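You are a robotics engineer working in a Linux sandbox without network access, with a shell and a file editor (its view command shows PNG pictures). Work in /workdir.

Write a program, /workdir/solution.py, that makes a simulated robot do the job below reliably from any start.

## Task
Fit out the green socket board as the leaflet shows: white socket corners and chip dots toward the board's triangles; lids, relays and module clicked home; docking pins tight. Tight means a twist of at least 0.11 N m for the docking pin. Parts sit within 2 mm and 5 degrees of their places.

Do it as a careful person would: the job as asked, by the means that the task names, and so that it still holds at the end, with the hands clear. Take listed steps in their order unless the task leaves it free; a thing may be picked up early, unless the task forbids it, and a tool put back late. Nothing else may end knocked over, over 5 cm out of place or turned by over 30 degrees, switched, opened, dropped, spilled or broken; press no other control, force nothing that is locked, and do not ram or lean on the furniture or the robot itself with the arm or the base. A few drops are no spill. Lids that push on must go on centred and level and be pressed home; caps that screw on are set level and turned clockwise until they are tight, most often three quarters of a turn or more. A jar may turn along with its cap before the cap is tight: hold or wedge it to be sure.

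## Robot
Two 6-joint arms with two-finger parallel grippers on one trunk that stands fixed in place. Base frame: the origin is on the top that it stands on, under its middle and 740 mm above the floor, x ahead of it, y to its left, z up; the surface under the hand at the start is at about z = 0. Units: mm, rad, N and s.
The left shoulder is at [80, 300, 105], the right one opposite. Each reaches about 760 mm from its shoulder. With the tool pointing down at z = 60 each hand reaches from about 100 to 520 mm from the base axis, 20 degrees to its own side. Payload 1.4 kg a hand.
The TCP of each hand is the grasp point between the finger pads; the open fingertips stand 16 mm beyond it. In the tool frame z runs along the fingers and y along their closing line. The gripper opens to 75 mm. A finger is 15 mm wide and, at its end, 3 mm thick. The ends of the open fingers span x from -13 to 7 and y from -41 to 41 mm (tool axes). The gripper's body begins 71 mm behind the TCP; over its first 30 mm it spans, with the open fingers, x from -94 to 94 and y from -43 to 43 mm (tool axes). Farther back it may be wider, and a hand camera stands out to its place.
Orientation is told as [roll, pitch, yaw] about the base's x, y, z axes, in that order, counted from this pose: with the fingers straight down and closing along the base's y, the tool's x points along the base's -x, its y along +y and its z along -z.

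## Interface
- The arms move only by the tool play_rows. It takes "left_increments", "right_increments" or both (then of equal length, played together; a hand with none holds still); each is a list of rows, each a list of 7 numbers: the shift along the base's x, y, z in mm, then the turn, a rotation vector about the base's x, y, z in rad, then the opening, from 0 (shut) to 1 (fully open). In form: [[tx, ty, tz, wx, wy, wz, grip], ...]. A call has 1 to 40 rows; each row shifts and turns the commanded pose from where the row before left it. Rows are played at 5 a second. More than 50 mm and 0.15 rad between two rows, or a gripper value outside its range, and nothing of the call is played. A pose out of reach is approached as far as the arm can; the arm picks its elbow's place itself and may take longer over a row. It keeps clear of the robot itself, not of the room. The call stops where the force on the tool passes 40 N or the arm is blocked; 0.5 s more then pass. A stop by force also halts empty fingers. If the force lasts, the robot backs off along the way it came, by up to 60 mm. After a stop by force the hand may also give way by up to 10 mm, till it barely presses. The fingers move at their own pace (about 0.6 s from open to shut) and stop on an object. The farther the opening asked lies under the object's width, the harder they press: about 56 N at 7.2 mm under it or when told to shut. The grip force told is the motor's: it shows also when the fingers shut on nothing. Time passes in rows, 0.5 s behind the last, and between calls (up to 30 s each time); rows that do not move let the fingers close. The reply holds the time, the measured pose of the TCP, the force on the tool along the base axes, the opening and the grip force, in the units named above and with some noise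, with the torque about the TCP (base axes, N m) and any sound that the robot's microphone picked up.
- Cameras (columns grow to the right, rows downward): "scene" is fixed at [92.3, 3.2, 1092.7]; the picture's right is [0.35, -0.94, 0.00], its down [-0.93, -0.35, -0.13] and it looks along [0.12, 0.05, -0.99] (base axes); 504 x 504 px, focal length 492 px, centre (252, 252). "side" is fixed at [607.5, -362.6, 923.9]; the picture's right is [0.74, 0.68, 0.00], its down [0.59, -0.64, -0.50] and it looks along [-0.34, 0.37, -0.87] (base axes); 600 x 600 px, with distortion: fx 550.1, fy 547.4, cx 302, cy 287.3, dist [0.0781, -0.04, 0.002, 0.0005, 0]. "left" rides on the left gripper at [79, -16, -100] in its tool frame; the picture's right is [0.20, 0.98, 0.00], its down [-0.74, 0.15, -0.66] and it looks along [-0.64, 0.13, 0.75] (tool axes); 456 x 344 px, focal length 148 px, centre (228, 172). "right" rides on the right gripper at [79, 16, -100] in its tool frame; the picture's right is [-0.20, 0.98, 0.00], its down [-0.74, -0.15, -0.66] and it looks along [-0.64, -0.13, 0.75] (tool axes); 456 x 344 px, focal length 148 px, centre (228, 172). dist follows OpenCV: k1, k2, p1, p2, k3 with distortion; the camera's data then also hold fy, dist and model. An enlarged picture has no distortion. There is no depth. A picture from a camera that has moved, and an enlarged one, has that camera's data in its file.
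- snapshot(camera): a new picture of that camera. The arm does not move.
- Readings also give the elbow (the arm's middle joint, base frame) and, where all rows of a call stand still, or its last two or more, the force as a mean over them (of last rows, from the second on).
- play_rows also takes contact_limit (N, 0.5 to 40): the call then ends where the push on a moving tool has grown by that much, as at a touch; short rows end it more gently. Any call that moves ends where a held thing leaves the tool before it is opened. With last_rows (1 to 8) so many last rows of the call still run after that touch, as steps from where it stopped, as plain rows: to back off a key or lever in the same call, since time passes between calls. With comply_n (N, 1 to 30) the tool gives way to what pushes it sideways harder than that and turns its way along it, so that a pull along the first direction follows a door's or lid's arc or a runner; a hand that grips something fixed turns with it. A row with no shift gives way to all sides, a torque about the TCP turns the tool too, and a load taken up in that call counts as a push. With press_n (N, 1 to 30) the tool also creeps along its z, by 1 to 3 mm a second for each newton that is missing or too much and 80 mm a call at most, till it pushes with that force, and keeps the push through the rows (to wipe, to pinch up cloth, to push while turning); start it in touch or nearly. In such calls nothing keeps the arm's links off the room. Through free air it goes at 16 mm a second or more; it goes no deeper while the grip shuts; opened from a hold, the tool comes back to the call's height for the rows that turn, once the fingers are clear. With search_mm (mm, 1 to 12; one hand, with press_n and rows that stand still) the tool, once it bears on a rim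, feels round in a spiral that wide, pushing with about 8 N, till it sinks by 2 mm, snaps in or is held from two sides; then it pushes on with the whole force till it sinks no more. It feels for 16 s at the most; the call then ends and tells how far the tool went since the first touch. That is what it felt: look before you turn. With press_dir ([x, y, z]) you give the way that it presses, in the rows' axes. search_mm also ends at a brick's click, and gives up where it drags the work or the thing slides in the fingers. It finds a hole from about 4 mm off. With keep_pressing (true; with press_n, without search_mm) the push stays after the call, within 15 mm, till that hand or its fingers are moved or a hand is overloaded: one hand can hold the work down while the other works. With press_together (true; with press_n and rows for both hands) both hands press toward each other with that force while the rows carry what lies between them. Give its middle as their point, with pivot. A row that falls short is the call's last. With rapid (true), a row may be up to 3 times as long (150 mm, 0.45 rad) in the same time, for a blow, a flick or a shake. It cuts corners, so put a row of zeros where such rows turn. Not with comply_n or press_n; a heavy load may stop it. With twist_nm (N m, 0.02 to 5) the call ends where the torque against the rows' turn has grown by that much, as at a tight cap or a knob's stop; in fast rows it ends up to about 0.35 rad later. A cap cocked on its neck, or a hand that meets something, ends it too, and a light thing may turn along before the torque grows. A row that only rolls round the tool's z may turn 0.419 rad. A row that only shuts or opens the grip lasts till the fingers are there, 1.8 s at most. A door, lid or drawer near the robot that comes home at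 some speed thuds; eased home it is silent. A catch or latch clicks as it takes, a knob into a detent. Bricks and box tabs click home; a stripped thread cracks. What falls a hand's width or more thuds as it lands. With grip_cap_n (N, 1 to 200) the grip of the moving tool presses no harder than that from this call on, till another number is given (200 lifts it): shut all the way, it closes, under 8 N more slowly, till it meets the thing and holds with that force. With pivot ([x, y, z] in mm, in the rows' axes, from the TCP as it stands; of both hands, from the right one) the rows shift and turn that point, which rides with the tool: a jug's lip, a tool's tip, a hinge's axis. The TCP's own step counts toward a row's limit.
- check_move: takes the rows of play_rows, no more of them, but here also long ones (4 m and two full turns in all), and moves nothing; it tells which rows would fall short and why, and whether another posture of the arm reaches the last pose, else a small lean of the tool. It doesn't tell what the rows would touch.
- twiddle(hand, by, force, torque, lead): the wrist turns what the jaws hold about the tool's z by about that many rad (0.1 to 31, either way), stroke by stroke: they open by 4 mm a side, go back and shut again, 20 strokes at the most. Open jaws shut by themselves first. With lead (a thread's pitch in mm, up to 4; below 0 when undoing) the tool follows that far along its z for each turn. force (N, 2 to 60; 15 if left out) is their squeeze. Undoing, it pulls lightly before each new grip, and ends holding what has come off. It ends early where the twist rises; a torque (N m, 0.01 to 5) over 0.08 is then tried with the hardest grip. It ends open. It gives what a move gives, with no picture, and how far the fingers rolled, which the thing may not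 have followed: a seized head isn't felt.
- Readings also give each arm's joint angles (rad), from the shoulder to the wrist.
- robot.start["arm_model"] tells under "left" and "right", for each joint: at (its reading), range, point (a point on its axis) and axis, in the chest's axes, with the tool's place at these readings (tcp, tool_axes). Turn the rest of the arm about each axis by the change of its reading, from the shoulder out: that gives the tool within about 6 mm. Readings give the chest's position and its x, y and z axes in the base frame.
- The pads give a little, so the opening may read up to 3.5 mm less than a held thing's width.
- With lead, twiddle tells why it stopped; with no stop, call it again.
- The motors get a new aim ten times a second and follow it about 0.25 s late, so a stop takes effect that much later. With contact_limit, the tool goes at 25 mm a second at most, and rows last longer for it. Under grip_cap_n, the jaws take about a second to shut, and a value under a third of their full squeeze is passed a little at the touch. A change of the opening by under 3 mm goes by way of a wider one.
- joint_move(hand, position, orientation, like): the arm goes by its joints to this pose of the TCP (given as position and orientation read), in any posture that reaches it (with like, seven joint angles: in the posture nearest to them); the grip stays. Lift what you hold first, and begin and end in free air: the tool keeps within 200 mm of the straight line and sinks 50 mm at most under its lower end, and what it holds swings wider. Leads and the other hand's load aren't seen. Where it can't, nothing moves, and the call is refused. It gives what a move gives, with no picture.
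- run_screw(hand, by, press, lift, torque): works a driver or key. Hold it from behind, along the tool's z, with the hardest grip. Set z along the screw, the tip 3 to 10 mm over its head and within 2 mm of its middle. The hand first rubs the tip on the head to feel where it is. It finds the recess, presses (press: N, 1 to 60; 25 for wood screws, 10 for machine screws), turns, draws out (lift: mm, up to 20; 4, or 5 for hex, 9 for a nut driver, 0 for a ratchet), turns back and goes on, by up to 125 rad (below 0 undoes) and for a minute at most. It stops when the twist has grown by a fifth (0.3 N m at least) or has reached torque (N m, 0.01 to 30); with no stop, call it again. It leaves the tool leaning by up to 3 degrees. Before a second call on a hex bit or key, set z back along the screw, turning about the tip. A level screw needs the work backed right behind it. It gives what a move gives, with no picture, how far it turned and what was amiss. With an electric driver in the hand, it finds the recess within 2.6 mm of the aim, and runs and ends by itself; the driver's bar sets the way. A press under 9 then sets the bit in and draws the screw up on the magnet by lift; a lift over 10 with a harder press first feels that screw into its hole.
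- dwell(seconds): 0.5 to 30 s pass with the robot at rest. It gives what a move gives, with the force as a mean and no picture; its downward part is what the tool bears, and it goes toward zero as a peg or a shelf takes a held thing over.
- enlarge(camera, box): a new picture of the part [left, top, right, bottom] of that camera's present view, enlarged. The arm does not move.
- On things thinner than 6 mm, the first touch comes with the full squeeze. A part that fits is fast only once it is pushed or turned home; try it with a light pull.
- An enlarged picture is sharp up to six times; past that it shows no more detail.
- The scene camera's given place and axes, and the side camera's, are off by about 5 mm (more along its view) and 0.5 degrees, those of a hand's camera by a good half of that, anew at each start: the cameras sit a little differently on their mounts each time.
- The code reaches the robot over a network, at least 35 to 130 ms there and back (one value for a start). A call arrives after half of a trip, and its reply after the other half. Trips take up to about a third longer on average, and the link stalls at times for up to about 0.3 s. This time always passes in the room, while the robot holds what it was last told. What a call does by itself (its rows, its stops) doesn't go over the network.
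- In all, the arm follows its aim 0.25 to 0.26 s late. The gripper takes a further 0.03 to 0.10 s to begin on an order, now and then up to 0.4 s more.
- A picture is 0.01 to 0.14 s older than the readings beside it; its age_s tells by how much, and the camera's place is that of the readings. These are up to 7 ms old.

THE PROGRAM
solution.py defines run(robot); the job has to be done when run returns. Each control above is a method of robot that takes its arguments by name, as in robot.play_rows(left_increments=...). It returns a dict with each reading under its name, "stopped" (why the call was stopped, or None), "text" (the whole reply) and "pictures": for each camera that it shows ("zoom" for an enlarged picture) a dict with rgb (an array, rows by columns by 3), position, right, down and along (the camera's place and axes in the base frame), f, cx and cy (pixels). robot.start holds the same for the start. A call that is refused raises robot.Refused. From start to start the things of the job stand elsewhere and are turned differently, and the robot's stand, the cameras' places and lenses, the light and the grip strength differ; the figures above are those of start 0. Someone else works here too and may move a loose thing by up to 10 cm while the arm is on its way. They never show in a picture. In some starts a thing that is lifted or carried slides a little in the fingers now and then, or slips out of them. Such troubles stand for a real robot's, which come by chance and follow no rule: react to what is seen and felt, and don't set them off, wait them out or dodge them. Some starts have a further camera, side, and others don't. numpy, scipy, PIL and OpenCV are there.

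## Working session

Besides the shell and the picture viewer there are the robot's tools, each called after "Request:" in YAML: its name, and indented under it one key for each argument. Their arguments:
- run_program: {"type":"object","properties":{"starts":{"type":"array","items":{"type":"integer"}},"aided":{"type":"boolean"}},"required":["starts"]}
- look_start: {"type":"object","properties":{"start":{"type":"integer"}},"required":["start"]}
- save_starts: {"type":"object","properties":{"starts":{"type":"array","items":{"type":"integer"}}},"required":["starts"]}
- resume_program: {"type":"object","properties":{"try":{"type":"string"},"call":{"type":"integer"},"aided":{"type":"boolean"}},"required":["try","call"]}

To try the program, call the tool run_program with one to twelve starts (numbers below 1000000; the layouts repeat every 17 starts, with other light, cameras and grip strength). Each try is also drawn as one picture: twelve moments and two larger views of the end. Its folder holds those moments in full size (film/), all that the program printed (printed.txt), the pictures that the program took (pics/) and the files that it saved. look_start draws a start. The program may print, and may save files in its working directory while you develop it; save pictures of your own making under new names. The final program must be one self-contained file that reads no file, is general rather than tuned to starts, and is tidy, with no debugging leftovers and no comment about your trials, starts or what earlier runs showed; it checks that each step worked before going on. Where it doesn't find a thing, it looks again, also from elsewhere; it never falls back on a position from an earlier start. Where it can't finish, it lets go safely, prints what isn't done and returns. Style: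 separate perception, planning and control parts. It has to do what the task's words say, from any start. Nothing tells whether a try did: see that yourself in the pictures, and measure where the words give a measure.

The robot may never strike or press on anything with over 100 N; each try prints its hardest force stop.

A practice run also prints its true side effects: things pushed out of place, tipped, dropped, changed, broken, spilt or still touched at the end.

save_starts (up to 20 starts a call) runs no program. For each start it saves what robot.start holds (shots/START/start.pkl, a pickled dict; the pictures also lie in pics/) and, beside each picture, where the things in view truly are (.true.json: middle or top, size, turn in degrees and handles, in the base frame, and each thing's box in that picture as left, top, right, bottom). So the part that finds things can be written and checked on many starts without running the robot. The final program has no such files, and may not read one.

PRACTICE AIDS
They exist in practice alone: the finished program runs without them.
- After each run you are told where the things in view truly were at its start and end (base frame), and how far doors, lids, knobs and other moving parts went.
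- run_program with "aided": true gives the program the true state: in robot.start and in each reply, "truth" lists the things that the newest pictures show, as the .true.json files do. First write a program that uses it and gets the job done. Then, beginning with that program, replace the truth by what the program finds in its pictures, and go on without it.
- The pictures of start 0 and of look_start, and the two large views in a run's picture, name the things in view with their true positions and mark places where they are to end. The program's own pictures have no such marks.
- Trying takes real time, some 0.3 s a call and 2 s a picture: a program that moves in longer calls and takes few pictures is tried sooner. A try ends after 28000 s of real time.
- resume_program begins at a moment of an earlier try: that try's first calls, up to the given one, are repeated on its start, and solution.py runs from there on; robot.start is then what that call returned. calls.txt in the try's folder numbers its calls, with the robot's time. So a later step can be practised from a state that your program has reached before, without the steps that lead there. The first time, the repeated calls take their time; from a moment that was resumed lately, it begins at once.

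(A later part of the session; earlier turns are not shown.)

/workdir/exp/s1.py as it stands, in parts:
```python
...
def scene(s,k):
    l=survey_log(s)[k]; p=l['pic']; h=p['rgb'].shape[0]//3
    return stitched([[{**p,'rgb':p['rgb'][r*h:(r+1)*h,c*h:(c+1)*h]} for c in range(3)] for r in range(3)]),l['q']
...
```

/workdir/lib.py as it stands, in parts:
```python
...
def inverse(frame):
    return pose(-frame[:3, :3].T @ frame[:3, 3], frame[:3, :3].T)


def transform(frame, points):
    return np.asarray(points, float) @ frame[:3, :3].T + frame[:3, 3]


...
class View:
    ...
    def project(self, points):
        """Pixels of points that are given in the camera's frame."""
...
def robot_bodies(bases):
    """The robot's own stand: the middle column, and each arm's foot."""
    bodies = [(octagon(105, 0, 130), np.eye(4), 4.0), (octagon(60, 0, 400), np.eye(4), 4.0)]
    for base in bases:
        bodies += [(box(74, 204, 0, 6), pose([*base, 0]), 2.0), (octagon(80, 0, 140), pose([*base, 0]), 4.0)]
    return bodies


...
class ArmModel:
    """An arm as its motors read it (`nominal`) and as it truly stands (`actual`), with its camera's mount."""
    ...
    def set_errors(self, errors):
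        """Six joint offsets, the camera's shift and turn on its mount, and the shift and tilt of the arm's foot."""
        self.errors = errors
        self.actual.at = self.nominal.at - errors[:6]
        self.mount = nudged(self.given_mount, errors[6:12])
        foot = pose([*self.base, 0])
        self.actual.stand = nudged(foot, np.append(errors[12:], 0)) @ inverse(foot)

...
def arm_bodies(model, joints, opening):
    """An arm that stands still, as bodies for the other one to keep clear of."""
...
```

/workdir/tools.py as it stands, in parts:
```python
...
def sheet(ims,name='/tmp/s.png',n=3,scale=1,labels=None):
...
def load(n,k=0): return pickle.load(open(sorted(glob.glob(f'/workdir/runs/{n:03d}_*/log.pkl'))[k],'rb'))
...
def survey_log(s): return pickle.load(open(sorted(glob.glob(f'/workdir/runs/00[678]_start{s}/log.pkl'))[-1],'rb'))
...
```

```bash
cd /workdir && cat exp/h.py exp/w1.py exp/e3.py tools.py; cat build.py ed.py sh.py py
```

```text
# ---- dev harness (appended by build.py) ----
import pickle,time,os,sys,traceback
from PIL import Image
exec(open('/workdir/exp/truthbench.py').read())
LOG=[]; NCALL=[0]; PICS=[0]
_call=Link.call
def _counted(self,control,**a):
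    NCALL[0]+=1
    return _call(self,control,**a)
Link.call=_counted
def f1(x,n=1): return '['+' '.join(f'{v:.{n}f}' for v in np.ravel(x))+']'
def dd(a,b): s,r=difference(a,b); return f1(s,2)+f1(r/DEG,1)
def overlay(view,camera,items,scale=2):
    im=cv2.resize(view.rgb,None,fx=scale,fy=scale,interpolation=cv2.INTER_CUBIC)
    for k,(shape,place,screens) in enumerate(items):
        o=Outline(view,camera,shape,place,screens)
        for u in np.round((o.pixels+.5)*scale-.5).astype(int): im[max(0,u[1]):u[1]+2,max(0,u[0]):u[0]+2]=[(255,0,255),(255,255,0),(0,255,255)][k%3]
    return im
def keep(tag,view,camera,items):
    PICS[0]+=1; Image.fromarray(overlay(view,camera,items)).save(f'o{NCALL[0]:04d}_{tag}.jpg',quality=88)
def mosaic(link,wide,n=3):
    w=wide.width/n
    T=[[link.enlarge('scene',[c*w,r*w,(c+1)*w,(r+1)*w]) for c in range(n)] for r in range(n)]
    p=dict(T[0][0]); p['rgb']=np.vstack([np.hstack([t['rgb'] for t in row]) for row in T]); return p
def save_state(hands,start,extra=None):
    b=hands.bench; ALL=list(b.parts)+[a.part for a in hands.arms.values() if a.part]
    S=dict(start=start,board=b.board,tray=b.tray,n=len(b.parts),parts=[(KINDS.index(p.kind),p.pose,p.doubt,p.mounted) for p in ALL],extra=extra,ncall=NCALL[0],
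      arms={s:dict(errors=a.model.errors,bs=a.model.board_sights,fs=a.model.finger_sight,opening=a.opening,hold=a.hold,part=ALL.index(a.part) if a.part else None) for s,a in hands.arms.items()})
    pickle.dump(S,open(f'state{NCALL[0]}.pkl','wb')); print('STATE',NCALL[0])
def fixtures(board):
    return robot_bodies([(60,300),(60,-300)])+[leaflet_body(transform(board,[215,172,0])[:2],transform(board,[-205,172,0])[:2])]
def load_state(robot,path):
    S=pickle.load(open(path,'rb')); link=Link(robot); now=robot.start
    class R: start=S['start']
    link.robot=R; b=Bench(S['board'],S['tray']); hands=Hands(link,b); link.robot=robot; NCALL[0]=S['ncall']
    ALL=[Part(KINDS[k],P,d,m) for k,P,d,m in S['parts']]; b.parts=ALL[:S['n']]; b.fixtures=fixtures(b.board)
    for s,a in hands.arms.items():
        A=S['arms'][s]; a.model.set_errors(A['errors']); a.model.board_sights=A['bs']; a.model.finger_sight=A['fs']; a.opening=A['opening']; a.hold=A['hold']; a.part=None if A['part'] is None else ALL[A['part']]
    return hands,S
def start_up(robot):
    s=int(os.getcwd().split('start')[-1].split('_')[0]); link=Link(robot); b=Bench(); hands=Hands(link,b); wide=View(robot.start['pictures']['scene'])
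    hands.swing(Hands.OUTWARD); v=View(mosaic(link,wide)); f=find_board(v,v.frame)
    b.board=flat_pose(*f.pose[:2,3],0,yaw_of(f.pose))
    import json
    T=truth_bench(s,json.load(open(f'/workdir/shots/{s%17}/pics/000_scene.true.json'))['things']); b.board=T.board; b.tray=T.tray; b.parts=T.parts; b.fixtures=fixtures(b.board)
    for a in hands.arms.values():
        Calibration(hands,a).run(); print(a.side,len(a.model.board_sights),f1(a.model.errors[:6]/DEG),f1(a.model.errors[6:9]))
    save_state(hands,robot.start)
    return hands
def begin(robot,path=None):
    return start_up(robot) if 'arm_model' in robot.start and robot.start.get('t',0)<1 else load_state(robot,path)[0]
def status(arm,tag,r=None):
    r=r or arm.link.readings
    print(f'  {tag}: F',f1(arm.reading('contact_force'),0),'w',arm.width,'g',arm.reading('gripper_force'),r.get('stopped') or '',{k:v for k,v in r.items() if not k.startswith(('left_','right_','chest')) and 'joints allow' not in k and k not in('t','stopped','text','pictures')} or '')
def pick(hands,part,pk):
    arm=hands.arms[pk.side]; acc=pk.access; kind=part.kind; bench=hands.bench
    hands.park(hands.other(arm)); arm.opening=acc.opening; hands.travel(arm,acc.clear); arm.stand()
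    print(kind.name,pk.side,'clear err',dd(acc.clear,arm.pose))
    view,cam=arm.look(part.middle,kind.radius+12); scr=[arm.fingers()]+bench.screens([part])
    f=fit_resting(kind,acc.place,view,cam,scr,10); keep('rest',view,cam,[(kind.shape,f.pose,scr)])
    print('  rest %.2f'%f.support,dd(acc.place,f.pose))
    fix=f.pose@inverse(acc.place); tool=fix@acc.tool
    arm.line(fix@acc.lifted); arm.settle(fix@acc.lifted); print('  lifted',dd(fix@acc.lifted,arm.pose))
    arm.line(tool,4); print('  at',dd(tool,arm.pose)); arm.settle(tool); print('  settled',dd(tool,arm.pose))
    before=arm.pose; arm.set_opening(0); status(arm,'shut'); print('  moved by shutting',dd(before,arm.pose))
    arm.hold=inverse(arm.pose)@f.pose; arm.part=part; bench.parts.remove(part)
    arm.line(fix@acc.lifted,4); arm.line(fix@acc.clear); status(arm,'up')
    look_held(arm,5); return arm
def look_held(arm,reach=0):
    kind=arm.part.kind; view,cam=arm.look(transform(arm.pose@arm.hold,kind.middle),kind.radius+8)
    f=fit_held(kind,arm.hold,arm.pose,view,cam,[arm.fingers()],reach); keep('held',view,cam,[(kind.shape,f.pose,[arm.fingers()]),(arm.fingers()[0],arm.pose,[(kind.screen,f.pose,0)])])
    h=inverse(arm.pose)@f.pose; print('  held %.2f'%f.support,dd(arm.hold,h),'sq',dd(squared(kind,h),h)); arm.hold=h
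def measure(hands,arm,seat,place,tag,reach=0):
    kind=arm.part.kind; bench=hands.bench; now=arm.pose@arm.hold
    view,cam=arm.look((transform(now,kind.middle)+place[:3,3])/2,kind.radius+22)
    f=fit_held(kind,arm.hold,arm.pose,view,cam,[arm.fingers(),(BOARD_SHAPE,bench.board,-.5)]+[(s,p,-.5) for s,p,_ in bench.screens()],0); h=inverse(arm.pose)@f.pose
    scr=[arm.fingers(),(kind.screen,f.pose,0.7)]+bench.screens()
    b=fit_board(bench.board,view,cam,scr,reach); keep(tag,view,cam,[(kind.shape,f.pose,[arm.fingers()]),(BOARD_SHAPE,b.pose,scr)])
    goal=b.pose@inverse(bench.board)@place
    print(f'  {tag} held %.2f'%f.support,dd(arm.hold,h),'board %.2f'%b.support,dd(place,goal),'OFF',dd(goal,f.pose)); arm.hold=h
    return goal
def to_seat(hands,arm,seat):
    part=arm.part; kind=part.kind; bench=hands.bench
    P=Planner(bench,[a.model for a in hands.arms.values()],part,seat); acc=P.mounting(arm.side,Grasp(inverse(arm.hold),arm.width+1))
    hands.travel(arm,acc.clear); arm.line(acc.lifted); arm.stand()
    goal=measure(hands,arm,seat,acc.place,'hover',5)
    for k in range(2):
        T=shifted(goal,EZ*(kind.plug+2))@inverse(arm.hold); arm.line(T,4)
    goal=measure(hands,arm,seat,acc.place,'hover')
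    return acc,goal
def choose(hands,seat,number=0):
    part=[p for p in hands.bench.parts if p.kind is seat.kind and not p.mounted][number]
    return part,Planner(hands.bench,[a.model for a in hands.arms.values()],part,seat).pick()

def insert(hands,arm,seat,acc,goal):
    kind=arm.part.kind; T=goal@inverse(arm.hold)
    arm.line(shifted(T,EZ*(kind.plug-1)),2); status(arm,'mouth '+dd(T,arm.pose))
    arm.line(shifted(T,EZ*-.5),2); status(arm,'down '+dd(T,arm.pose))
    if (arm.pose-T)[2,3]>kind.plug-2.5:
        r=arm.stand(2,press_n=20 if seat.clicks else 8,search_mm=3,press_dir=arm.row_direction(-EZ)); status(arm,'search '+dd(T,arm.pose))
    elif seat.clicks:
        r=arm.stand(6,press_n=20,press_dir=arm.row_direction(-EZ)); status(arm,'press '+dd(T,arm.pose))
    measure(hands,arm,seat,acc.place,'in')
def release(hands,arm,seat,acc):
    part=arm.part; kind=part.kind; bench=hands.bench; before=arm.pose
    arm.set_opening(acc.opening); status(arm,'open '+dd(before,arm.pose)); arm.part=None
    arm.line(shifted(arm.pose,acc.clear[:3,3]-acc.tool[:3,3])); arm.stand()
    part.pose=acc.place; part.mounted=True; part.doubt=0; bench.parts.append(part)
    view,cam=arm.look(part.middle,kind.radius+22); scr=[arm.fingers()]
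    b=fit_board(bench.board,view,cam,scr+bench.screens(),0); g=b.pose@inverse(bench.board)@acc.place
    s2=scr+[(BOARD_SHAPE,b.pose,-.5)]+[(s,b.pose@inverse(bench.board)@p,-.5) for s,p,_ in bench.screens([part])]
    f=fit_shape(kind.shape,g,spread([1,1,2],2*DEG),[(view,cam)],s2); keep('check',view,cam,[(kind.shape,f.pose,s2),(BOARD_SHAPE,b.pose,scr+bench.screens())])
    print('  check %.2f %.2f'%(f.support,b.support),dd(g,f.pose))
def pin_state(hands,arm,place,tag):
    bench=hands.bench; view,cam=arm.look(place[:3,3]+EZ*25,50); scr=[arm.fingers()]
    b=fit_board(bench.board,view,cam,scr+[(PIN.screen,shifted(place,EZ*3),2)],4); g=b.pose@inverse(bench.board)@place
    f=search_shape(PIN.shape,shifted(g,EZ*3),spread([.4,.4,4],[3*DEG,3*DEG,.1*DEG]),view,cam,4,scr+[(BOARD_SHAPE,b.pose,-.3)]); keep(tag,view,cam,[(PIN.shape,f.pose,scr),(BOARD_SHAPE,b.pose,scr)])
    print(f'  {tag} %.2f %.2f'%(f.support,b.support),'board',f1(g[:3,3]-place[:3,3]),'pin',f1(f.pose[:3,3]-g[:3,3]),f1(f.pose[:2,2]/DEG),'tool',f1(arm.pose[:3,3]-g[:3,3]))
    return g,f.pose
def roll_pose(goal,yaw,z): return pose(goal[:3,3]+EZ*z,rotation(EZ*yaw)@TOOL_DOWN)
def sweep(arm,goal,y0,y1,z0,z1,**o):
    n=math.ceil(abs(y1-y0)/.12); return arm.play(arm.rows([arm.model.actual.solve(roll_pose(goal,y,z)) for y,z in zip(np.linspace(y0,y1,n+1)[1:],np.linspace(z0,z1,n+1)[1:])]),**o)
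def tool_yaw(arm): return yaw_of(pose(axes=arm.pose[:3,:3]@TOOL_DOWN))
def hand_over(hands,giver,h):
    taker=hands.other(giver); part=giver.part; kind=part.kind
    hands.travel(giver,h.place@inverse(giver.hold)); giver.settle(h.place@inverse(giver.hold)); place=giver.pose@giver.hold
    taker.opening=h.grasp.width+2*HANDOVER_GAP; hands.travel(taker,backed(place@h.grasp.tool,BACK_OFF)); taker.stand(); status(taker,'near '+dd(backed(place@h.grasp.tool,BACK_OFF),taker.pose))
    for dist in (18,0):
        view,cam=taker.look(transform(place,kind.middle),kind.radius+15); scr=[taker.fingers(),giver.fingers()]
        f=search_shape(kind.shape,place,spread(2.5,1*DEG),view,cam,8,scr); keep('meet',view,cam,[(kind.shape,f.pose,scr),(giver.fingers()[0],f.pose@inverse(giver.hold),[])])
        print('  meet %.2f'%f.support,dd(place,f.pose)); place=f.pose; T=backed(place@h.grasp.tool,dist)
        r=taker.line(T,4); status(taker,'in '+dd(T,taker.pose)); taker.settle(T)
    taker.set_opening(0); status(taker,'shut'); status(giver,'giver')
    taker.hold=inverse(taker.pose)@place; taker.part=part; giver.set_opening(giver.width+1+2*HANDOVER_GAP); giver.part=None
    giver.line(backed(giver.pose,BACK_OFF),6); status(giver,'backed'); status(taker,'taker'); look_held(taker,5); hands.park(giver); return taker
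def multiview(hands,parts,tag):
    bench=hands.bench
    for arm in hands.arms.values():
        hands.park(hands.other(arm)); arm.opening=75; C=Calibration(hands,arm); C.bodies=bench.bodies()
        for part in parts:
            C.middle=part.middle
            for roll,tilt,bank in [(0,15,0),(-85,10,0),(85,10,0),(0,-15,0)]:
                T=next((T for d in (150,165,185) for T in [C.viewpoint(roll,tilt,bank,d)] if T is not None),None)
                if T is None: continue
                hands.travel(arm,T); arm.stand(2); v,c=arm.look(part.middle,part.kind.radius+35)
                LOG.append(dict(tag=tag,kind=KINDS.index(part.kind),place=part.pose,side=arm.side,cam=c,tool=arm.pose,w=arm.width,rgb=v.rgb,focal=v.focal,centre=v.centre,board=bench.board,parts=[(KINDS.index(p.kind),p.pose) for p in bench.parts if p is not part]))
    pickle.dump(LOG,open('log.pkl','wb'))
def put(hands,arm,place,look=False):
    part=arm.part; P=Planner(hands.bench,[a.model for a in hands.arms.values()],part,Seat('',part.kind,np.eye(4))); g=Grasp(inverse(arm.hold),arm.width+1)
    acc=next(a for y in range(0,360,20) for a in [P.picking(arm.side,g,pose(place[:3,3]+EZ*.8)@turn(EZ,y*DEG)@pose(axes=place[:3,:3]))] if a)
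    hands.travel(arm,acc.clear); arm.line(acc.lifted); arm.line(shifted(acc.tool,-EZ*1.5),3); arm.set_opening(acc.opening); arm.part=None; arm.line(acc.clear); part.pose=acc.place; hands.bench.parts.append(part)
import pickle,time
LOG=[]
def park_pose(arm,heading,radius=205,z=140):
    h=heading*DEG*(1 if arm.side=='left' else -1)
    return pose([*(arm.model.base+radius*np.array([math.cos(h),math.sin(h)])),z],rotation(EZ*h)@TOOL_DOWN)
def both(link,arms,goals):
    R={}
    for a,g in zip(arms,goals):
        q=a.joints; up=a.model.actual.solve(Mover(a.model,Clutter([]),75).leaned(shifted(a.pose,EZ*15)))
        R[a.side+'_increments']=a.rows(joint_steps(a.model.nominal,[q,a.model.actual.solve(g)],42,.135))
    n=max(map(len,R.values()))
    for a in arms: R[a.side+'_increments']+=[[0.0]*6+[a.opening/75]]*(n-len(R[a.side+'_increments']))
    r=link.call('play_rows',**R)
    if r['stopped'] or any('reach' in k or 'short' in k for k in r): print('STOP',r['text'][:400])
def mosaic(link,wide,n=3):
    w=wide.width/n
    T=[[link.call('enlarge',camera='scene',box=[c*w,r*w,(c+1)*w,(r+1)*w])['pictures']['zoom'] for c in range(n)] for r in range(n)]
    p=dict(T[0][0]); p['rgb']=np.vstack([np.hstack([t['rgb'] for t in row]) for row in T]); return p
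VIEWS=[(0,22,0,290),(-75,0,0,230),(-40,30,-25,260),(0,-10,0,230),(40,30,25,260),(75,0,0,230)]
def run(robot):
  try:
    link=Link(robot); arms=[Arm(link,s) for s in('left','right')]; wide=View(robot.start['pictures']['scene'])
    for hd in(-38,28):
        both(link,arms,[park_pose(a,hd) for a in arms])
        p=mosaic(link,wide); LOG.append(dict(tag='mosaic',pic=p,q=[a.joints for a in arms]))
    v=View(p); t=time.time(); f=find_board(v,v.frame); print('board',f.pose[:3,3].round(1),round(f.support,2),round(time.time()-t,1))
    board=flat_pose(*f.pose[:2,3],0,yaw_of(f.pose))
    for a in arms:
        v,c=a.look(transform(a.pose,[-10,0,-5]),52)
        f=search_shape(a.fingers()[0],a.pose,spread(3,.3*DEG),v,c,8)
        a.model.finger_sight=transform(inverse(c)@f.pose,PAD); LOG.append(dict(tag='fing',side=a.side,view=v.__dict__.copy() and None,sight=a.model.finger_sight,support=f.support))
        print(a.side,'fingers',round(f.support,2),(inverse(a.pose)@f.pose)[:3,3].round(1),end=' ')
        a.model.set_errors(np.r_[np.zeros(6),-(inverse(a.pose)@f.pose)[:3,3],0,0,0])
    for a,o in (arms,arms[::-1]):
        cl=Clutter([(box(900,400,0,500,0,370),board,0),(box(2000,2000,0,55),np.eye(4),0),(octagon(110,0,1200),np.eye(4),0)]+arm_bodies(o.model,o.joints,75))
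        m=Mover(a.model,cl,75); mid=transform(board,[0,0,PCB_TOP]); h=math.atan2(*(mid[:2]-a.model.base)[::-1])
        print('\n',a.side,end=' ')
        for k,(roll,tilt,side,dist) in enumerate(VIEWS):
            R=rotation(EZ*h)@rotation(-EY*tilt*DEG)@rotation(EX*side*DEG)@rotation(EZ*roll*DEG)@TOOL_DOWN
            aim=unit(a.model.mount[:3,2]+EZ*1.1)
            T=m.leaned(pose(mid-R@(aim*dist+a.model.mount[:3,3]),R),mid,room=12)
            if T is None: print('skip',end=' '); continue
            a.follow(m.route(a.joints,T)); a.stand()
            v,c=a.look(mid,135 if k==0 else 100)
            t=time.time()
            f=search_shape(BOARD_SHAPE,board,spread(20,5*DEG),v,c,60 if k==0 else 25,[a.fingers()],yaws=np.array([-7,-3.5,0,3.5,7] if k==0 else [-3,0,3])*DEG,tries=3 if k==0 else 2)
            d=gap(f.pose,board); print('%.2f(%.1f %.1f %.1fs)'%(f.support,d[0],d[1]/DEG,time.time()-t),end=' ')
            LOG.append(dict(tag='cal',side=a.side,q=a.joints,seen=inverse(c)@f.pose,support=f.support,rgb=v.rgb,focal=v.focal,centre=v.centre,width=a.width,jr=a.reading('joint angles'),frame=v.frame))
            if f.support>0.35:
                a.model.board_sights.append((a.joints,inverse(c)@f.pose)); board=calibrate([x.model for x in arms],board)
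            if k==0: LOG.append(dict(tag='wide',side=a.side,q=a.joints,pic=link.call('snapshot',camera=a.side)['pictures'][a.side]))
        a.follow(m.route(a.joints,park_pose(a,10)))
    print('\nboard',board[:2,3].round(1),round(yaw_of(board)/DEG,2))
    LOG.append(dict(tag='end',board=board,errors=[a.model.errors for a in arms],start={k:robot.start[k] for k in robot.start}))
  finally: pickle.dump(LOG,open('log.pkl','wb'))
import pickle,glob,numpy as np,cv2
from PIL import Image
def sheet(ims,name='/tmp/s.png',n=3,scale=1,labels=None):
    ims=[np.ascontiguousarray(i) for i in ims]
    if scale!=1: ims=[cv2.resize(i,None,fx=scale,fy=scale,interpolation=cv2.INTER_AREA if scale<1 else cv2.INTER_CUBIC) for i in ims]
    h=max(i.shape[0] for i in ims);w=max(i.shape[1] for i in ims)
    n=min(n,len(ims))
    W=np.zeros((h*((len(ims)+n-1)//n),w*n,3),np.uint8)
    for j,i in enumerate(ims):
        if i.ndim==2:i=np.dstack([i]*3)
        i=i.copy()
        if labels is not None: cv2.putText(i,str(labels[j]),(3,14),0,0.5,(255,255,0),1)
        W[(j//n)*h:(j//n)*h+i.shape[0],(j%n)*w:(j%n)*w+i.shape[1]]=i
    Image.fromarray(W).save(name)
def load(n,k=0): return pickle.load(open(sorted(glob.glob(f'/workdir/runs/{n:03d}_*/log.pkl'))[k],'rb'))
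from lib import *
def twist_pose(t): return pose(t[:3],rotation(t[3:]))
def rectify(view,T_cam_obj,x0,x1,y0,y1,z,s=5,grid=10):
    xs=np.arange(x0,x1,1/s)+.5/s;ys=np.arange(y1,y0,-1/s)-.5/s
    X,Y=np.meshgrid(xs,ys);P=np.stack([X,Y,np.full_like(X,z)],-1)
    u=view.project(transform(T_cam_obj,P)).astype(np.float32)
    im=cv2.remap(view.rgb,u[...,0],u[...,1],cv2.INTER_CUBIC)
    if grid:
        o=im.copy()
        for x in range(int(np.ceil(x0/grid))*grid,int(x1)+1,grid):
            c=int(round((x-x0)*s));cv2.line(o,(c,0),(c,im.shape[0]),(255,0,255),1)
        for y in range(int(np.ceil(y0/grid))*grid,int(y1)+1,grid):
            c=int(round((y1-y)*s));cv2.line(o,(0,c),(im.shape[1],c),(255,0,255),1)
        im=cv2.addWeighted(im,.7,o,.3,0)
        for x in range(int(np.ceil(x0/grid))*grid,int(x1)+1,grid): cv2.putText(im,str(x),(int((x-x0)*s)+1,10),0,.35,(255,255,0),1)
        for y in range(int(np.ceil(y0/grid))*grid,int(y1)+1,grid): cv2.putText(im,str(y),(0,int((y1-y)*s)-1),0,.35,(255,255,0),1)
    return im
def overlay(view,camera,items,screens=(),scale=2,base=None):
    im=cv2.resize(view.rgb,None,fx=scale,fy=scale,interpolation=cv2.INTER_CUBIC) if base is None else base
    for shape,place in items:
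        o=Outline(view,camera,shape,place,screens)
        for u in np.round((o.pixels+.5)*scale-.5).astype(int):
            im[max(0,u[1]):u[1]+1+(scale<0),max(0,u[0]):u[0]+1]=(255,0,255)
            if scale>=2: im[u[1]:u[1]+2,u[0]:u[0]+2]=(255,0,255)
    return im
def fit_params(make,P,free,obs,iters=3,width=1.0,prior=1.0,verbose=True):
    """obs: list of dict(sights,place,cov,guess,screens). Joint fit of the params with the poses."""
    P=dict(P)
    for it in range(iters):
        S=make(P); D=[]
        for k in free:
            Q=dict(P);Q[k]+=1e-2; l=make(Q).lines
            D.append(((l[0][S.line]+S.share[:,None]*(l[1]-l[0])[S.line])-S.points)/1e-2)
        D=np.stack(D,1); n=len(free); H=np.eye(n)/prior**2; g=np.zeros(n); sup=[]
        for o in obs:
            f=fit_shape(S,o.get('guess',o['place']),o['cov'],o['sights'],o.get('screens',()),start=o['place'],widths=(width*1.5,width)); o['place']=f.pose; o['support']=f.support; sup.append(f.support)
            A=np.zeros((6+n,6+n));A[:6,:6]=np.linalg.inv(o['cov']);b=np.zeros(6+n)
            b[:6]=-A[:6,:6]@np.concatenate(difference(o.get('guess',o['place']),o['place']))
            for v,c in o['sights']:
                ol=Outline(v,c,S,f.pose,o.get('screens',()))
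                if len(ol.index)<9: continue
                st,wh=ol.profiles(int(3*width)+1); m=st*np.exp(-.5*(wh/(width*1.5))**2); bi=m.argmax(1); r=np.arange(len(bi)); m=m[r,bi];wh=wh[r,bi]
                J=np.column_stack([ol.jacobian,np.einsum('nkj,nj->nk',D[ol.index]@f.pose[:3,:3].T,ol.jacobian[:,:3])])
                w=m*ol.weights/(0.3*max(15,np.sqrt(ol.weights.sum()))); A+=(J*w[:,None]).T@J; b+=(J*w[:,None]).T@wh
            K=A[6:,:6]@np.linalg.inv(A[:6,:6]); H+=A[6:,6:]-K@A[:6,6:]; g+=b[6:]-K@b[:6]
        d=np.linalg.solve(H,g)
        for k,x in zip(free,d): P[k]+=x
    sd=np.sqrt(np.diag(np.linalg.inv(H)))
    if verbose: print('support %.2f'%np.mean(sup),' '.join(f'{k}={P[k]:.2f}({s:.2f})' for k,s in zip(free,sd)))
    return P
D0=pickle.load(open('/workdir/shots/0/start.pkl','rb'))
KIN={s:Kinematics(D0['arm_model'][s],pose((0,0,105))) for s in('left','right')}
CAL0={'left':(np.array([-0.7,0.91,0.11,0.28,-0.61,-0.13])*DEG,np.array([1.5,0,2,-.09*DEG,.09*DEG,.04*DEG])),'right':(np.array([1.02,-0.41,1.78,-2.28,1.19,-0.69])*DEG,np.array([-1.4,1.3,.3,.34*DEG,.16*DEG,.17*DEG]))}
def fix0(side,q): k=KIN[side]; return k.chain(q+CAL0[side][0])[0]@inverse(k.chain(q)[0])
def cam0(l): return fix0(l['side'],l['q'])@View(l['pic']).frame@twist_pose(CAL0[l['side']][1])
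CAL0={'left':(np.array([-0.69,0.86,-0.23,0.65,-0.6,-0.12])*DEG,np.array([1.5,0.2,1.7,-.08*DEG,.09*DEG,.04*DEG])),'right':(np.array([1.01,-0.4,1.39,-1.93,1.22,-0.69])*DEG,np.array([-1.4,1.5,0,.36*DEG,.18*DEG,.18*DEG]))}
MOUNT={'left':twist_pose(np.array([78.8,-16.2,-100.8,-0.5995,-0.488,1.3038])),'right':twist_pose(np.array([78.8,16.2,-100.8,-0.5149,-0.6325,1.6898]))}
import json
def survey_log(s): return pickle.load(open(sorted(glob.glob(f'/workdir/runs/00[678]_start{s}/log.pkl'))[-1],'rb'))
def truth(s): return json.load(open(f'/workdir/shots/{s%17}/pics/000_scene.true.json'))['things']
TRUE_BOARD={0:(365,70),1:(365,70),2:(315,20),3:(365,-30),4:(365,-30),5:(315,20),6:(365,-30),7:(365,70),8:(365,-80),9:(365,-30),10:(365,-30),11:(365,-30),12:(315,-80),13:(365,70),14:(315,-80),15:(365,70),16:(365,70)}
import sys,glob
parts=[open(f).read() for f in sorted(glob.glob('/workdir/src/*.py'))]
open('/workdir/lib.py','w').write(''.join(parts))
extra=''.join('\n\n'+open(f).read() for f in sys.argv[1:])
open('/workdir/solution.py','w').write(''.join(parts)+extra)
def edit(p,*pairs):
    p=p if '/' in p else __import__('glob').glob('/workdir/src/'+p+'*')[0]
    s=open(p).read()
    for a,b in pairs:
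        assert s.count(a)==1,(p,a,s.count(a))
        s=s.replace(a,b)
    open(p,'w').write(s)
import sys,glob
from tools import *
n=int(sys.argv[1].split(':')[0]); d=sorted(glob.glob(f'runs/{n:03d}_start'+(sys.argv[1].split(':')[1] if ':' in sys.argv[1] else '*')))[0]
fs=[f for p in sys.argv[4:] for f in sorted(glob.glob(f'{d}/{p}'))]
sheet([np.array(Image.open(f).convert('RGB')) for f in fs],n=int(sys.argv[2]),scale=float(sys.argv[3]),labels=[f.split('/')[-1][:-4] for f in fs])
#!/bin/bash
cd /workdir; OMP_NUM_THREADS=1 OPENBLAS_NUM_THREADS=1 PYTHONPATH=/workdir:/workdir/exp:$PYTHONPATH exec python3 "$@"
```

View /workdir/start0/pics/000_scene.png

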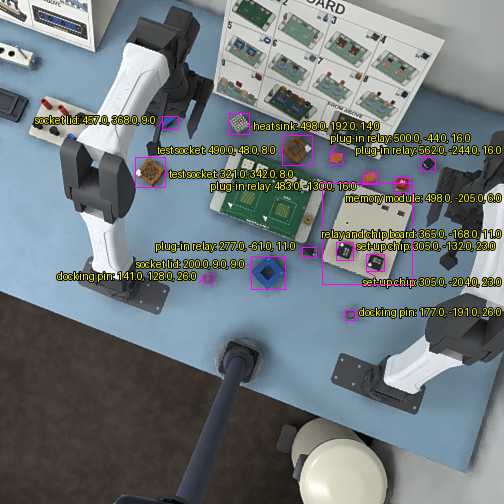

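```bash
cd /workdir && cat exp/truthbench.py; cat exp/e2.py; ls runs | tail -20; ls runs/020_start*/ | head -30; python3 - <<'E'
import json
for t in json.load(open('shots/0/pics/000_scene.true.json'))['things']: print({k:v for k,v in t.items() if k not in('box',)})
E
```

```text
TB={0:(365,70),1:(365,70),2:(315,20),3:(365,-30),4:(365,-30),5:(315,20),6:(365,-30),7:(365,70),8:(365,-80),9:(365,-30),10:(365,-30),11:(365,-30),12:(315,-80),13:(365,70),14:(315,-80),15:(365,70),16:(365,70)}
def truth_parts(things):
    K={'test socket':SOCKET,'set-up chip':CHIP,'heat sink':SINK,'socket lid':LID,'docking pin':PIN,'memory module':MODULE}; parts=[]; n=0
    for t in things:
        k=K.get(t['name'])
        if t['name']=='plug-in relay': k=(ORANGE_RELAY,BLACK_RELAY)[n%2]; n+=1
        if k is None: continue
        P=flat_pose(*t['centre'][:2],21 if k is CHIP else 0,t['yaw']*DEG)
        if t['tilt']: P=P@k.resting(Y_UP if k is MODULE or t['foot_top_z'][1]==16 else X_UP)
        parts.append(Part(k,P,1.0))
    return parts
def truth_bench(s,things):
    b=Bench(); b.board=flat_pose(*TB[s%17],0,-90*DEG); b.parts=truth_parts(things)
    c=[p.pose[:3,3] for p in b.parts if p.kind is CHIP]; d=c[1]-c[0]; b.tray=flat_pose(*(c[0]+c[1])[:2]/2,0,math.atan2(d[1],d[0]))@pose((0,60,0))
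    x,y=TB[s%17]; b.fixtures=robot_bodies([(60,300),(60,-300)])+[leaflet_body(np.array([x+172.,y-215]),np.array([x+172.,y+205]))]
    return b
def run(robot):
    rng=np.random.default_rng(2)
    A={s:Arm0(robot,s) for s in('left','right')}
    def looks(a,name,tgt,rad,n=5,dist=(170,200),top=30):
        tgt=np.array(tgt,float); c=[]
        for tries in range(4000):
            yaw=rng.uniform(-180,180); tilt=[-22,0,15,30,5][len(c)%5]+rng.uniform(-5,5)+ (rng.uniform(0,25) if tries>1500 else 0)
            T=a.view_pose(tgt+[0,0,7],yaw,tilt,rng.uniform(*dist))
            T=shifted(T,EZ*max(0,top+32-T[2,3])); 
            if a.k.margin(T)>0.08 and T[0,3]<505 and np.hypot(*T[:2,3])>150 and np.hypot(*(T[:2,3]-a.k.base))>130 and (T[0,2]>-0.1 or T[0,3]<380) and all(abs(yaw-y)>25 for y,_ in c) and (T@a.mount)[0,3]<520 and np.hypot(*(T@a.mount)[:2,3])>110: c.append((yaw,T))
            if len(c)>=n: break
        c.sort(key=lambda x:x[0])
        for yaw,T in c:
            a.go(T,110); a.zoom(tgt+[0,0,5],rad,name)
    try:
      for s,a in A.items():
        a.go(pose((260,230 if s=='left' else -380,130),TOOL_DOWN))
        for g in (1,.66,.33,.15,0):
            a.setgrip(g); a.snap('fing'); a.zoom(a.pose[:3,3],45,'fing')
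        a.setgrip(1)
      l,r=A['left'],A['right']
      l.go(pose((280,60,150),TOOL_DOWN))
      r.go(r.view_pose((290,60,200),90,45,330)); 
      for yaw in (-120,-90,-45,0,45):
        l.go(pose((280,60,150),rotation(EZ*yaw*DEG)@TOOL_DOWN)); r.zoom((290,60,200),105,'grip'); LOG[-1]['other']=l.pose;LOG[-1]['oq']=l.q
      r.go(pose((300,-380,130),TOOL_DOWN))
      looks(l,'socket',(321,342,8),38,top=20); looks(l,'lid',(200,9,9),42,top=20); looks(l,'pin',(141,128,26),36,top=52); looks(l,'sink',(498,192,14),30)
      l.go(pose((300,350,130),TOOL_DOWN))
      looks(r,'relay',(483,-130,16),28); looks(r,'module',(498,-205,6),28); looks(r,'chip',(305,-132,23),32,4);looks(r,'tray',(365,-168,11),115,5,(220,250))
      t=[t for t in robot.snapshot(camera='scene')['truth'] if 'relay' in t['name'] and t['tilt']>45][0]
      looks(r,'black',t['centre'],28,4)
    finally: dump()
008_start12
008_start13
008_start14
008_start15
008_start16
008_start9
009_start0
009_start3
010_start3
011_start3
012_start3
013_start3
014_start3
015_start3
016_start8
017_start8
018_start8
019_start8
020_start20
020_start3
runs/020_start20/:
calls.txt
film
film.png
log.pkl
o0053_rest.jpg
o0064_held.jpg
o0068_hover.jpg
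o0071_hover.jpg
o0074_in.jpg
o0078_check.jpg
o0081_rest.jpg
o0088_held.jpg
o0092_hover.jpg
o0095_hover.jpg
o0099_in.jpg
o0103_check.jpg
o0106_rest.jpg
o0115_held.jpg
o0197_rest.jpg
o0204_held.jpg
pics
printed.txt
solution.py
state50.pkl

runs/020_start3/:
calls.txt
film
film.png
{'name': 'test socket', 'centre': [490.0, 48.0, 8.0], 'size': [48.0, 48.0, 17.0], 'yaw': 68.0, 'tilt': 0, 'foot_top_z': [0.0, 17.0]}
{'name': 'set-up chip', 'centre': [305.0, -132.0, 23.0], 'size': [31.0, 31.0, 4.0], 'yaw': -180.0, 'tilt': 0, 'foot_top_z': [21.0, 25.0]}
{'name': 'heat sink', 'centre': [498.0, 192.0, 14.0], 'size': [32.0, 32.0, 27.0], 'yaw': -33.0, 'tilt': 0, 'foot_top_z': [0.0, 27.0]}
{'name': 'test socket', 'centre': [321.0, 342.0, 8.0], 'size': [48.0, 48.0, 17.0], 'yaw': -106.0, 'tilt': 0, 'foot_top_z': [0.0, 17.0]}
{'name': 'set-up chip', 'centre': [305.0, -204.0, 23.0], 'size': [31.0, 31.0, 4.0], 'yaw': -90.0, 'tilt': 0, 'foot_top_z': [21.0, 25.0]}
{'name': 'heat sink', 'centre': [534.0, 399.0, 14.0], 'size': [32.0, 32.0, 27.0], 'yaw': -66.0, 'tilt': 0, 'foot_top_z': [0.0, 27.0]}
{'name': 'socket lid', 'centre': [200.0, 9.0, 9.0], 'size': [55.0, 55.0, 18.0], 'yaw': 153.0, 'tilt': 0, 'foot_top_z': [0.0, 18.0]}
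{'name': 'docking pin', 'centre': [141.0, 128.0, 26.0], 'size': [20.0, 20.0, 52.0], 'yaw': -175.0, 'tilt': 0, 'foot_top_z': [0.0, 52.0]}
{'name': 'socket lid', 'centre': [457.0, 368.0, 9.0], 'size': [55.0, 55.0, 18.0], 'yaw': -122.0, 'tilt': 0, 'foot_top_z': [0.0, 18.0]}
{'name': 'docking pin', 'centre': [177.0, -191.0, 26.0], 'size': [20.0, 20.0, 52.0], 'yaw': 22.0, 'tilt': 0, 'foot_top_z': [0.0, 52.0]}
{'name': 'plug-in relay', 'centre': [483.0, -130.0, 16.0], 'size': [22.0, 16.0, 31.0], 'yaw': 135.0, 'tilt': 0, 'foot_top_z': [0.0, 31.0]}
{'name': 'plug-in relay', 'centre': [562.0, -244.0, 16.0], 'size': [22.0, 16.0, 31.0], 'yaw': 65.0, 'tilt': 0, 'foot_top_z': [0.0, 31.0]}
{'name': 'plug-in relay', 'centre': [500.0, -44.0, 16.0], 'size': [22.0, 16.0, 31.0], 'yaw': -81.0, 'tilt': 0, 'foot_top_z': [0.0, 31.0]}
{'name': 'plug-in relay', 'centre': [277.0, -61.0, 11.0], 'size': [22.0, 16.0, 31.0], 'yaw': 100.0, 'tilt': 90, 'foot_top_z': [0.0, 22.0]}
{'name': 'memory module', 'centre': [498.0, -205.0, 6.0], 'size': [26.0, 12.0, 30.0], 'yaw': 94.0, 'tilt': 90, 'foot_top_z': [0.0, 12.0]}
{'name': 'relay and chip board', 'centre': [365.0, -168.0, 11.0], 'size': [152.0, 190.0, 21.0], 'yaw': -90.0, 'tilt': 0, 'foot_top_z': [0.0, 21.0]}
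```

```bash
cd /workdir && python3 build.py && (./py exp/s1.py 8 11 13 0 > /tmp/a.txt 2>&1 & ./py exp/s1.py 1 2 3 16 > /tmp/b.txt 2>&1; wait); cat /tmp/a.txt /tmp/b.txt
```

```text
8 4+37s leaf (array([550., -81.]), 421) tray (np.float64(2.0), np.float64(0.81)) 15 ['heat sink d5.6 sameTrue yaw1', 'MISS chip [ 198. -366.   23.]', 'MISS black relay [ 124. -335.    8.]', 'module d3.5 sameTrue yaw0', 'FALSE chip [419. -72.  29.] [0.56 0.6 ]', 'FALSE black relay [ 201. -356.   37.] [0.3  0.59]']
11 4+47s leaf (array([540., -29.]), 419) tray (np.float64(1.3), np.float64(0.91)) 35 ['MISS chip [ 214. -300.   23.]', 'MISS docking pin [ 246. -384.   10.]', 'MISS black relay [ 447. -365.   16.]', 'FALSE chip [418. -38.  29.] [0.53 0.6 ]', 'FALSE black relay [-29. 286.   8.] [0.35 0.51]', 'FALSE docking pin [ 693. -241.   10.] [0.51 0.55]']
13 3+41s leaf (array([532.,  71.]), 421) tray (np.float64(1.5), np.float64(0.84)) 40 ['heat sink d6.0 sameTrue yaw-0', 'MISS docking pin [267. -45.  10.]', 'FALSE docking pin [ 38. 606.  26.] [0.12 0.39]']
0 3+36s leaf (array([548.,  71.]), 421) tray (np.float64(0.9), np.float64(0.78)) 32 ['MISS chip [ 305. -132.   23.]', 'MISS heat sink [534. 399.  14.]', 'MISS docking pin [141. 128.  26.]', 'FALSE chip [420.  63.  29.] [0.53 0.55]', 'FALSE heat sink [533. 386.  13.] [0.17 0.54]', 'FALSE docking pin [ 37. 557.  26.] [0.14 0.41]']
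lid score [0.6  0.62 0.64] support [0.74 0.79] rejected [(-0.37, 11.0, 576.0, 585.0, 0.0), (-0.12, 8.0, 333.0, 350.0, 0.0), (-0.1, 11.0, 329.0, 397.0, 0.0)]
socket score [0.31 0.35 0.53] support [0.69 0.72] rejected [(0.09, 13.0, 340.0, 28.0, 34.0), (0.13, 0.0, 341.0, 111.0, 25.0), (0.14, 0.0, 341.0, 28.0, 25.0)]
orange relay score [0.31 0.32 0.34] support [0.67 0.72] rejected [(0.0, 13.0, 337.0, 169.0, 24.0), (0.0, 13.0, 338.0, 32.0, 17.0), (0.0, 13.0, 338.0, 113.0, 17.0)]
module score [0.39 0.39 0.41] support [0.71 0.73] rejected []
chip score [0.5  0.51 0.52] support [0.55 0.8 ] rejected [(0.49, 0.0, 305.0, -132.0, 23.0), (0.5, 13.0, 416.0, 62.0, 29.0), (0.53, 8.0, 198.0, -366.0, 23.0)]
black relay score [0.3  0.33 0.41] support [0.51 0.7 ] rejected [(0.04, 13.0, 281.0, -120.0, 21.0), (0.06, 8.0, 398.0, -69.0, 35.0), (0.08, 0.0, 295.0, -135.0, 21.0)]
heat sink score [0.17 0.34 0.62] support [0.54 0.71] rejected [(0.23, 13.0, 272.0, -51.0, 16.0), (0.36, 13.0, 367.0, -36.0, 13.0), (0.52, 11.0, 693.0, -234.0, 14.0)]
docking pin score [0.12 0.14 0.25] support [0.39 0.61] rejected [(0.25, 11.0, 402.0, -147.0, 10.0), (0.28, 11.0, 399.0, 145.0, 10.0), (0.29, 11.0, -22.0, 292.0, 26.0)]
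1 4+38s leaf (array([549.,  70.]), 422) tray (np.float64(0.5), np.float64(0.9)) 29 ['heat sink d11.3 sameFalse yaw1', 'MISS docking pin [ 326. -334.   26.]', 'FALSE docking pin [413. 137.  26.] [0.49 0.5 ]']
2 4+37s leaf (array([504.,  39.]), 420) tray (np.float64(1.8), np.float64(0.9)) 27 ['MISS socket [174. 380.   8.]', 'heat sink d3.5 sameFalse yaw-1', 'MISS chip [ 255. -254.   23.]', 'heat sink d6.0 sameTrue yaw0', 'MISS docking pin [ 379. -375.   26.]', 'FALSE socket [290. -20.  25.] [0.11 0.56]', 'FALSE chip [366.  28.  29.] [0.53 0.58]', 'FALSE docking pin [ 698. -241.   10.] [0.56 0.66]']
3 3+29s leaf (array([550., -31.]), 421) tray (np.float64(1.3), np.float64(0.9)) 12 ['heat sink d5.2 sameTrue yaw0', 'MISS chip [ 306. -297.   23.]', 'heat sink d4.2 sameFalse yaw13', 'MISS lid [256. 324.   9.]', 'MISS orange relay [ 395. -450.   16.]', 'module d7.9 sameTrue yaw0', 'FALSE lid [260. 626.   9.] [0.13 0.28]', 'FALSE orange relay [ 396. -462.    8.] [0.32 0.79]', 'FALSE chip [418. -22.  29.] [0.56 0.62]']
16 4+37s leaf (array([542., 145.]), 421) tray (np.float64(0.4), np.float64(0.77)) 16 ['heat sink d5.9 sameTrue yaw0', 'MISS chip [ 305. -204.   23.]', 'MISS docking pin [ 172. -139.   26.]', 'MISS orange relay [114. -19.  15.]', 'FALSE chip [410.  72.  29.] [0.52 0.54]', 'FALSE docking pin [438. -15.  26.] [0.2  0.42]']
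lid score [0.13 0.45 0.63] support [0.28 0.79] rejected [(0.0, 3.0, 258.0, 312.0, 18.0), (0.0, 16.0, 329.0, 497.0, 0.0), (0.0, 16.0, 329.0, 497.0, 0.0)]
socket score [0.11 0.21 0.53] support [0.56 0.76] rejected [(0.06, 2.0, 290.0, -68.0, 40.0), (0.06, 2.0, 488.0, -68.0, 17.0), (0.1, 2.0, 290.0, 64.0, 26.0)]
orange relay score [0.29 0.31 0.37] support [0.62 0.72] rejected [(-0.0, 16.0, 114.0, -19.0, 0.0), (0.0, 16.0, 349.0, -36.0, 55.0), (0.0, 16.0, 351.0, 170.0, 24.0)]
module score [0.35 0.38 0.45] support [0.74 0.76] rejected [(-0.35, 16.0, 390.0, 577.0, 6.0)]
black relay score [0.48 0.49 0.5 ] support [0.67 0.72] rejected [(0.08, 2.0, 691.0, -230.0, 0.0), (0.09, 1.0, 314.0, -126.0, 21.0), (0.5, 1.0, 506.0, -99.0, 16.0)]
chip score [0.49 0.5  0.51] support [0.54 0.77] rejected [(0.48, 16.0, 429.0, 5.0, 2.0), (0.49, 2.0, 255.0, -254.0, 23.0), (0.49, 3.0, 306.0, -297.0, 23.0)]
heat sink score [0.25 0.36 0.46] support [0.54 0.68] rejected [(0.2, 2.0, 518.0, -592.0, 13.0), (0.2, 16.0, 253.0, 27.0, 14.0), (0.23, 16.0, 286.0, 257.0, 16.0)]
docking pin score [0.19 0.2  0.31] support [0.42 0.65] rejected [(0.08, 3.0, 396.0, -446.0, 0.0), (0.19, 2.0, 378.0, -374.0, 26.0), (0.25, 1.0, 326.0, -334.0, 26.0)]
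```

```bash
cd /workdir && cat > exp/s0.py <<'E'
from s1 import *
# cache the maps' inputs
for s in map(int,sys.argv[1:]):
    st=pickle.load(open(f'shots/{s}/start.pkl','rb')); models=[ArmModel(st,x) for x in('left','right')]
    L=survey_log(s)
    if L[-1]['tag']=='end' and len(L[-1]['errors'][0])==17:
        for m,e in zip(models,L[-1]['errors']): m.set_errors(e)
    else: print('uncal',s,len(L[-1]['errors'][0]))
E
./py exp/s0.py 0 1 9; cat > /tmp/v.py <<'E'
from s1 import *
ims=[];lab=[]
for s,xy in [(0,(141,128)),(1,(326,-334)),(2,(379,-375)),(16,(172,-139)),(11,(246,-384)),(13,(267,-45)),(16,(114,-19)),(2,(174,380)),(3,(256,324)),(3,(395,-450)),(11,(447,-365)),(8,(124,-335))]:
    for k in (1,0):
        v,q=scene(s,k); u=v.project(transform(inverse(v.frame),np.array([*xy,15.]))).astype(int)
        im=np.pad(v.rgb,((70,70),(70,70),(0,0)))[u[1]:u[1]+140,u[0]:u[0]+140]; ims.append(im); lab.append(f'{s} {xy} {"in out".split()[k]}')
sheet(ims,n=6,scale=1.6,labels=lab)
E
./py /tmp/v.py
```

```text
uncal 0 12
uncal 1 12
uncal 9 12
```

View /tmp/s.png

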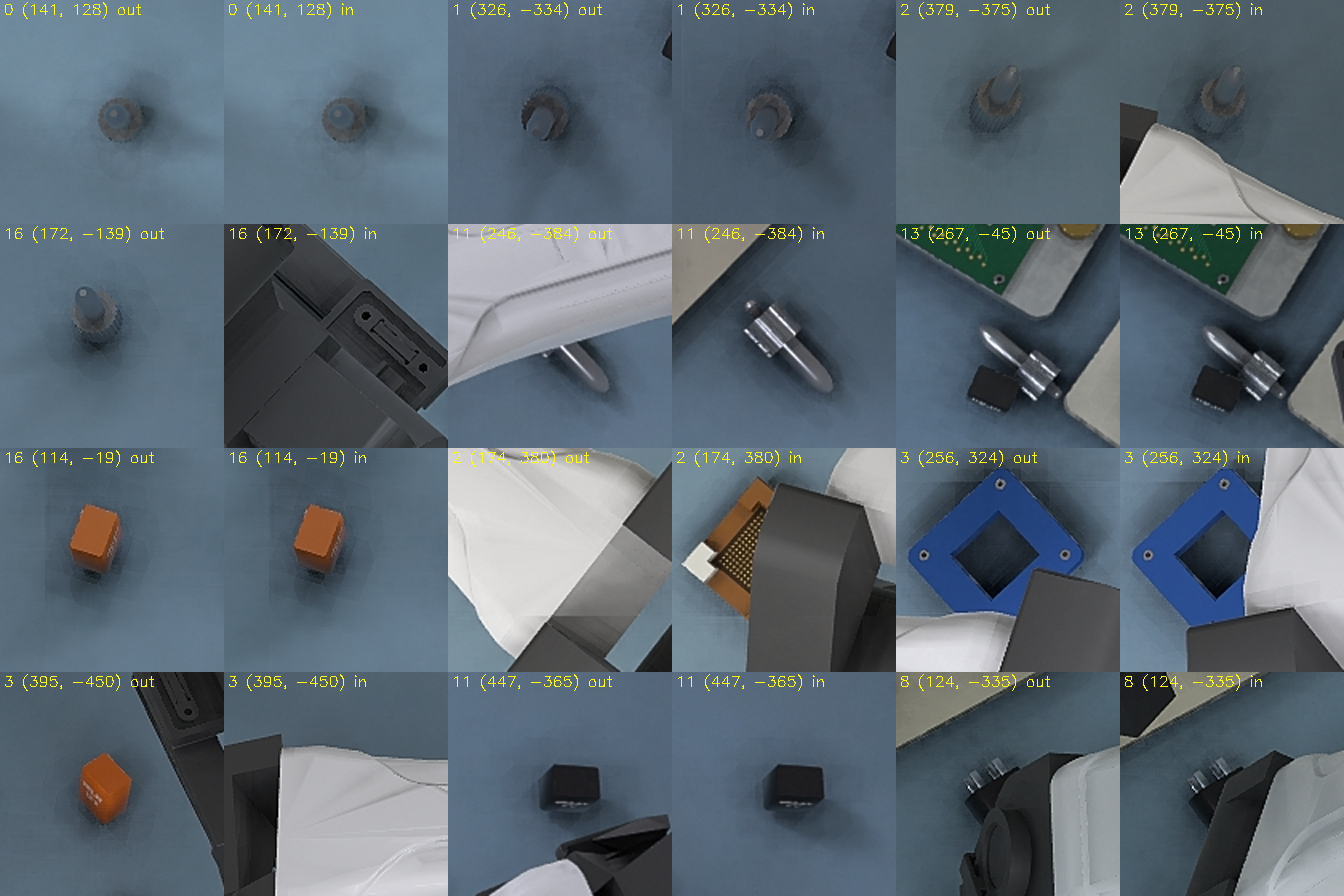

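```bash
cd /workdir && cat > /tmp/v.py <<'E'
from s1 import *
ims=[]
for s in (16,3):
    st=pickle.load(open(f'shots/{s}/start.pkl','rb')); models=[ArmModel(st,x) for x in('left','right')]
    for k in (1,0):
        v,q=scene(s,k); scr=[(so,f,0) for m,j in zip(models,q) for so,f,g in arm_bodies(m,j,75)]+robot_bodies([m.base for m in models])
        im=v.rgb.copy()
        for so,f,g in scr:
            u=v.project(transform(inverse(v.frame)@f,so.corners)); cv2.polylines(im,[cv2.convexHull(u.astype(np.int32))],True,(255,0,255),2)
        ims.append(im); print(v.frame[:3,3])
sheet(ims,n=2,scale=.5)
E
./py /tmp/v.py
```

```text
[ 624.    13.3 1412.3]
[ 624.    13.3 1412.3]
[ -27.8  240.1 1034.8]
[ -27.8  240.1 1034.8]
```

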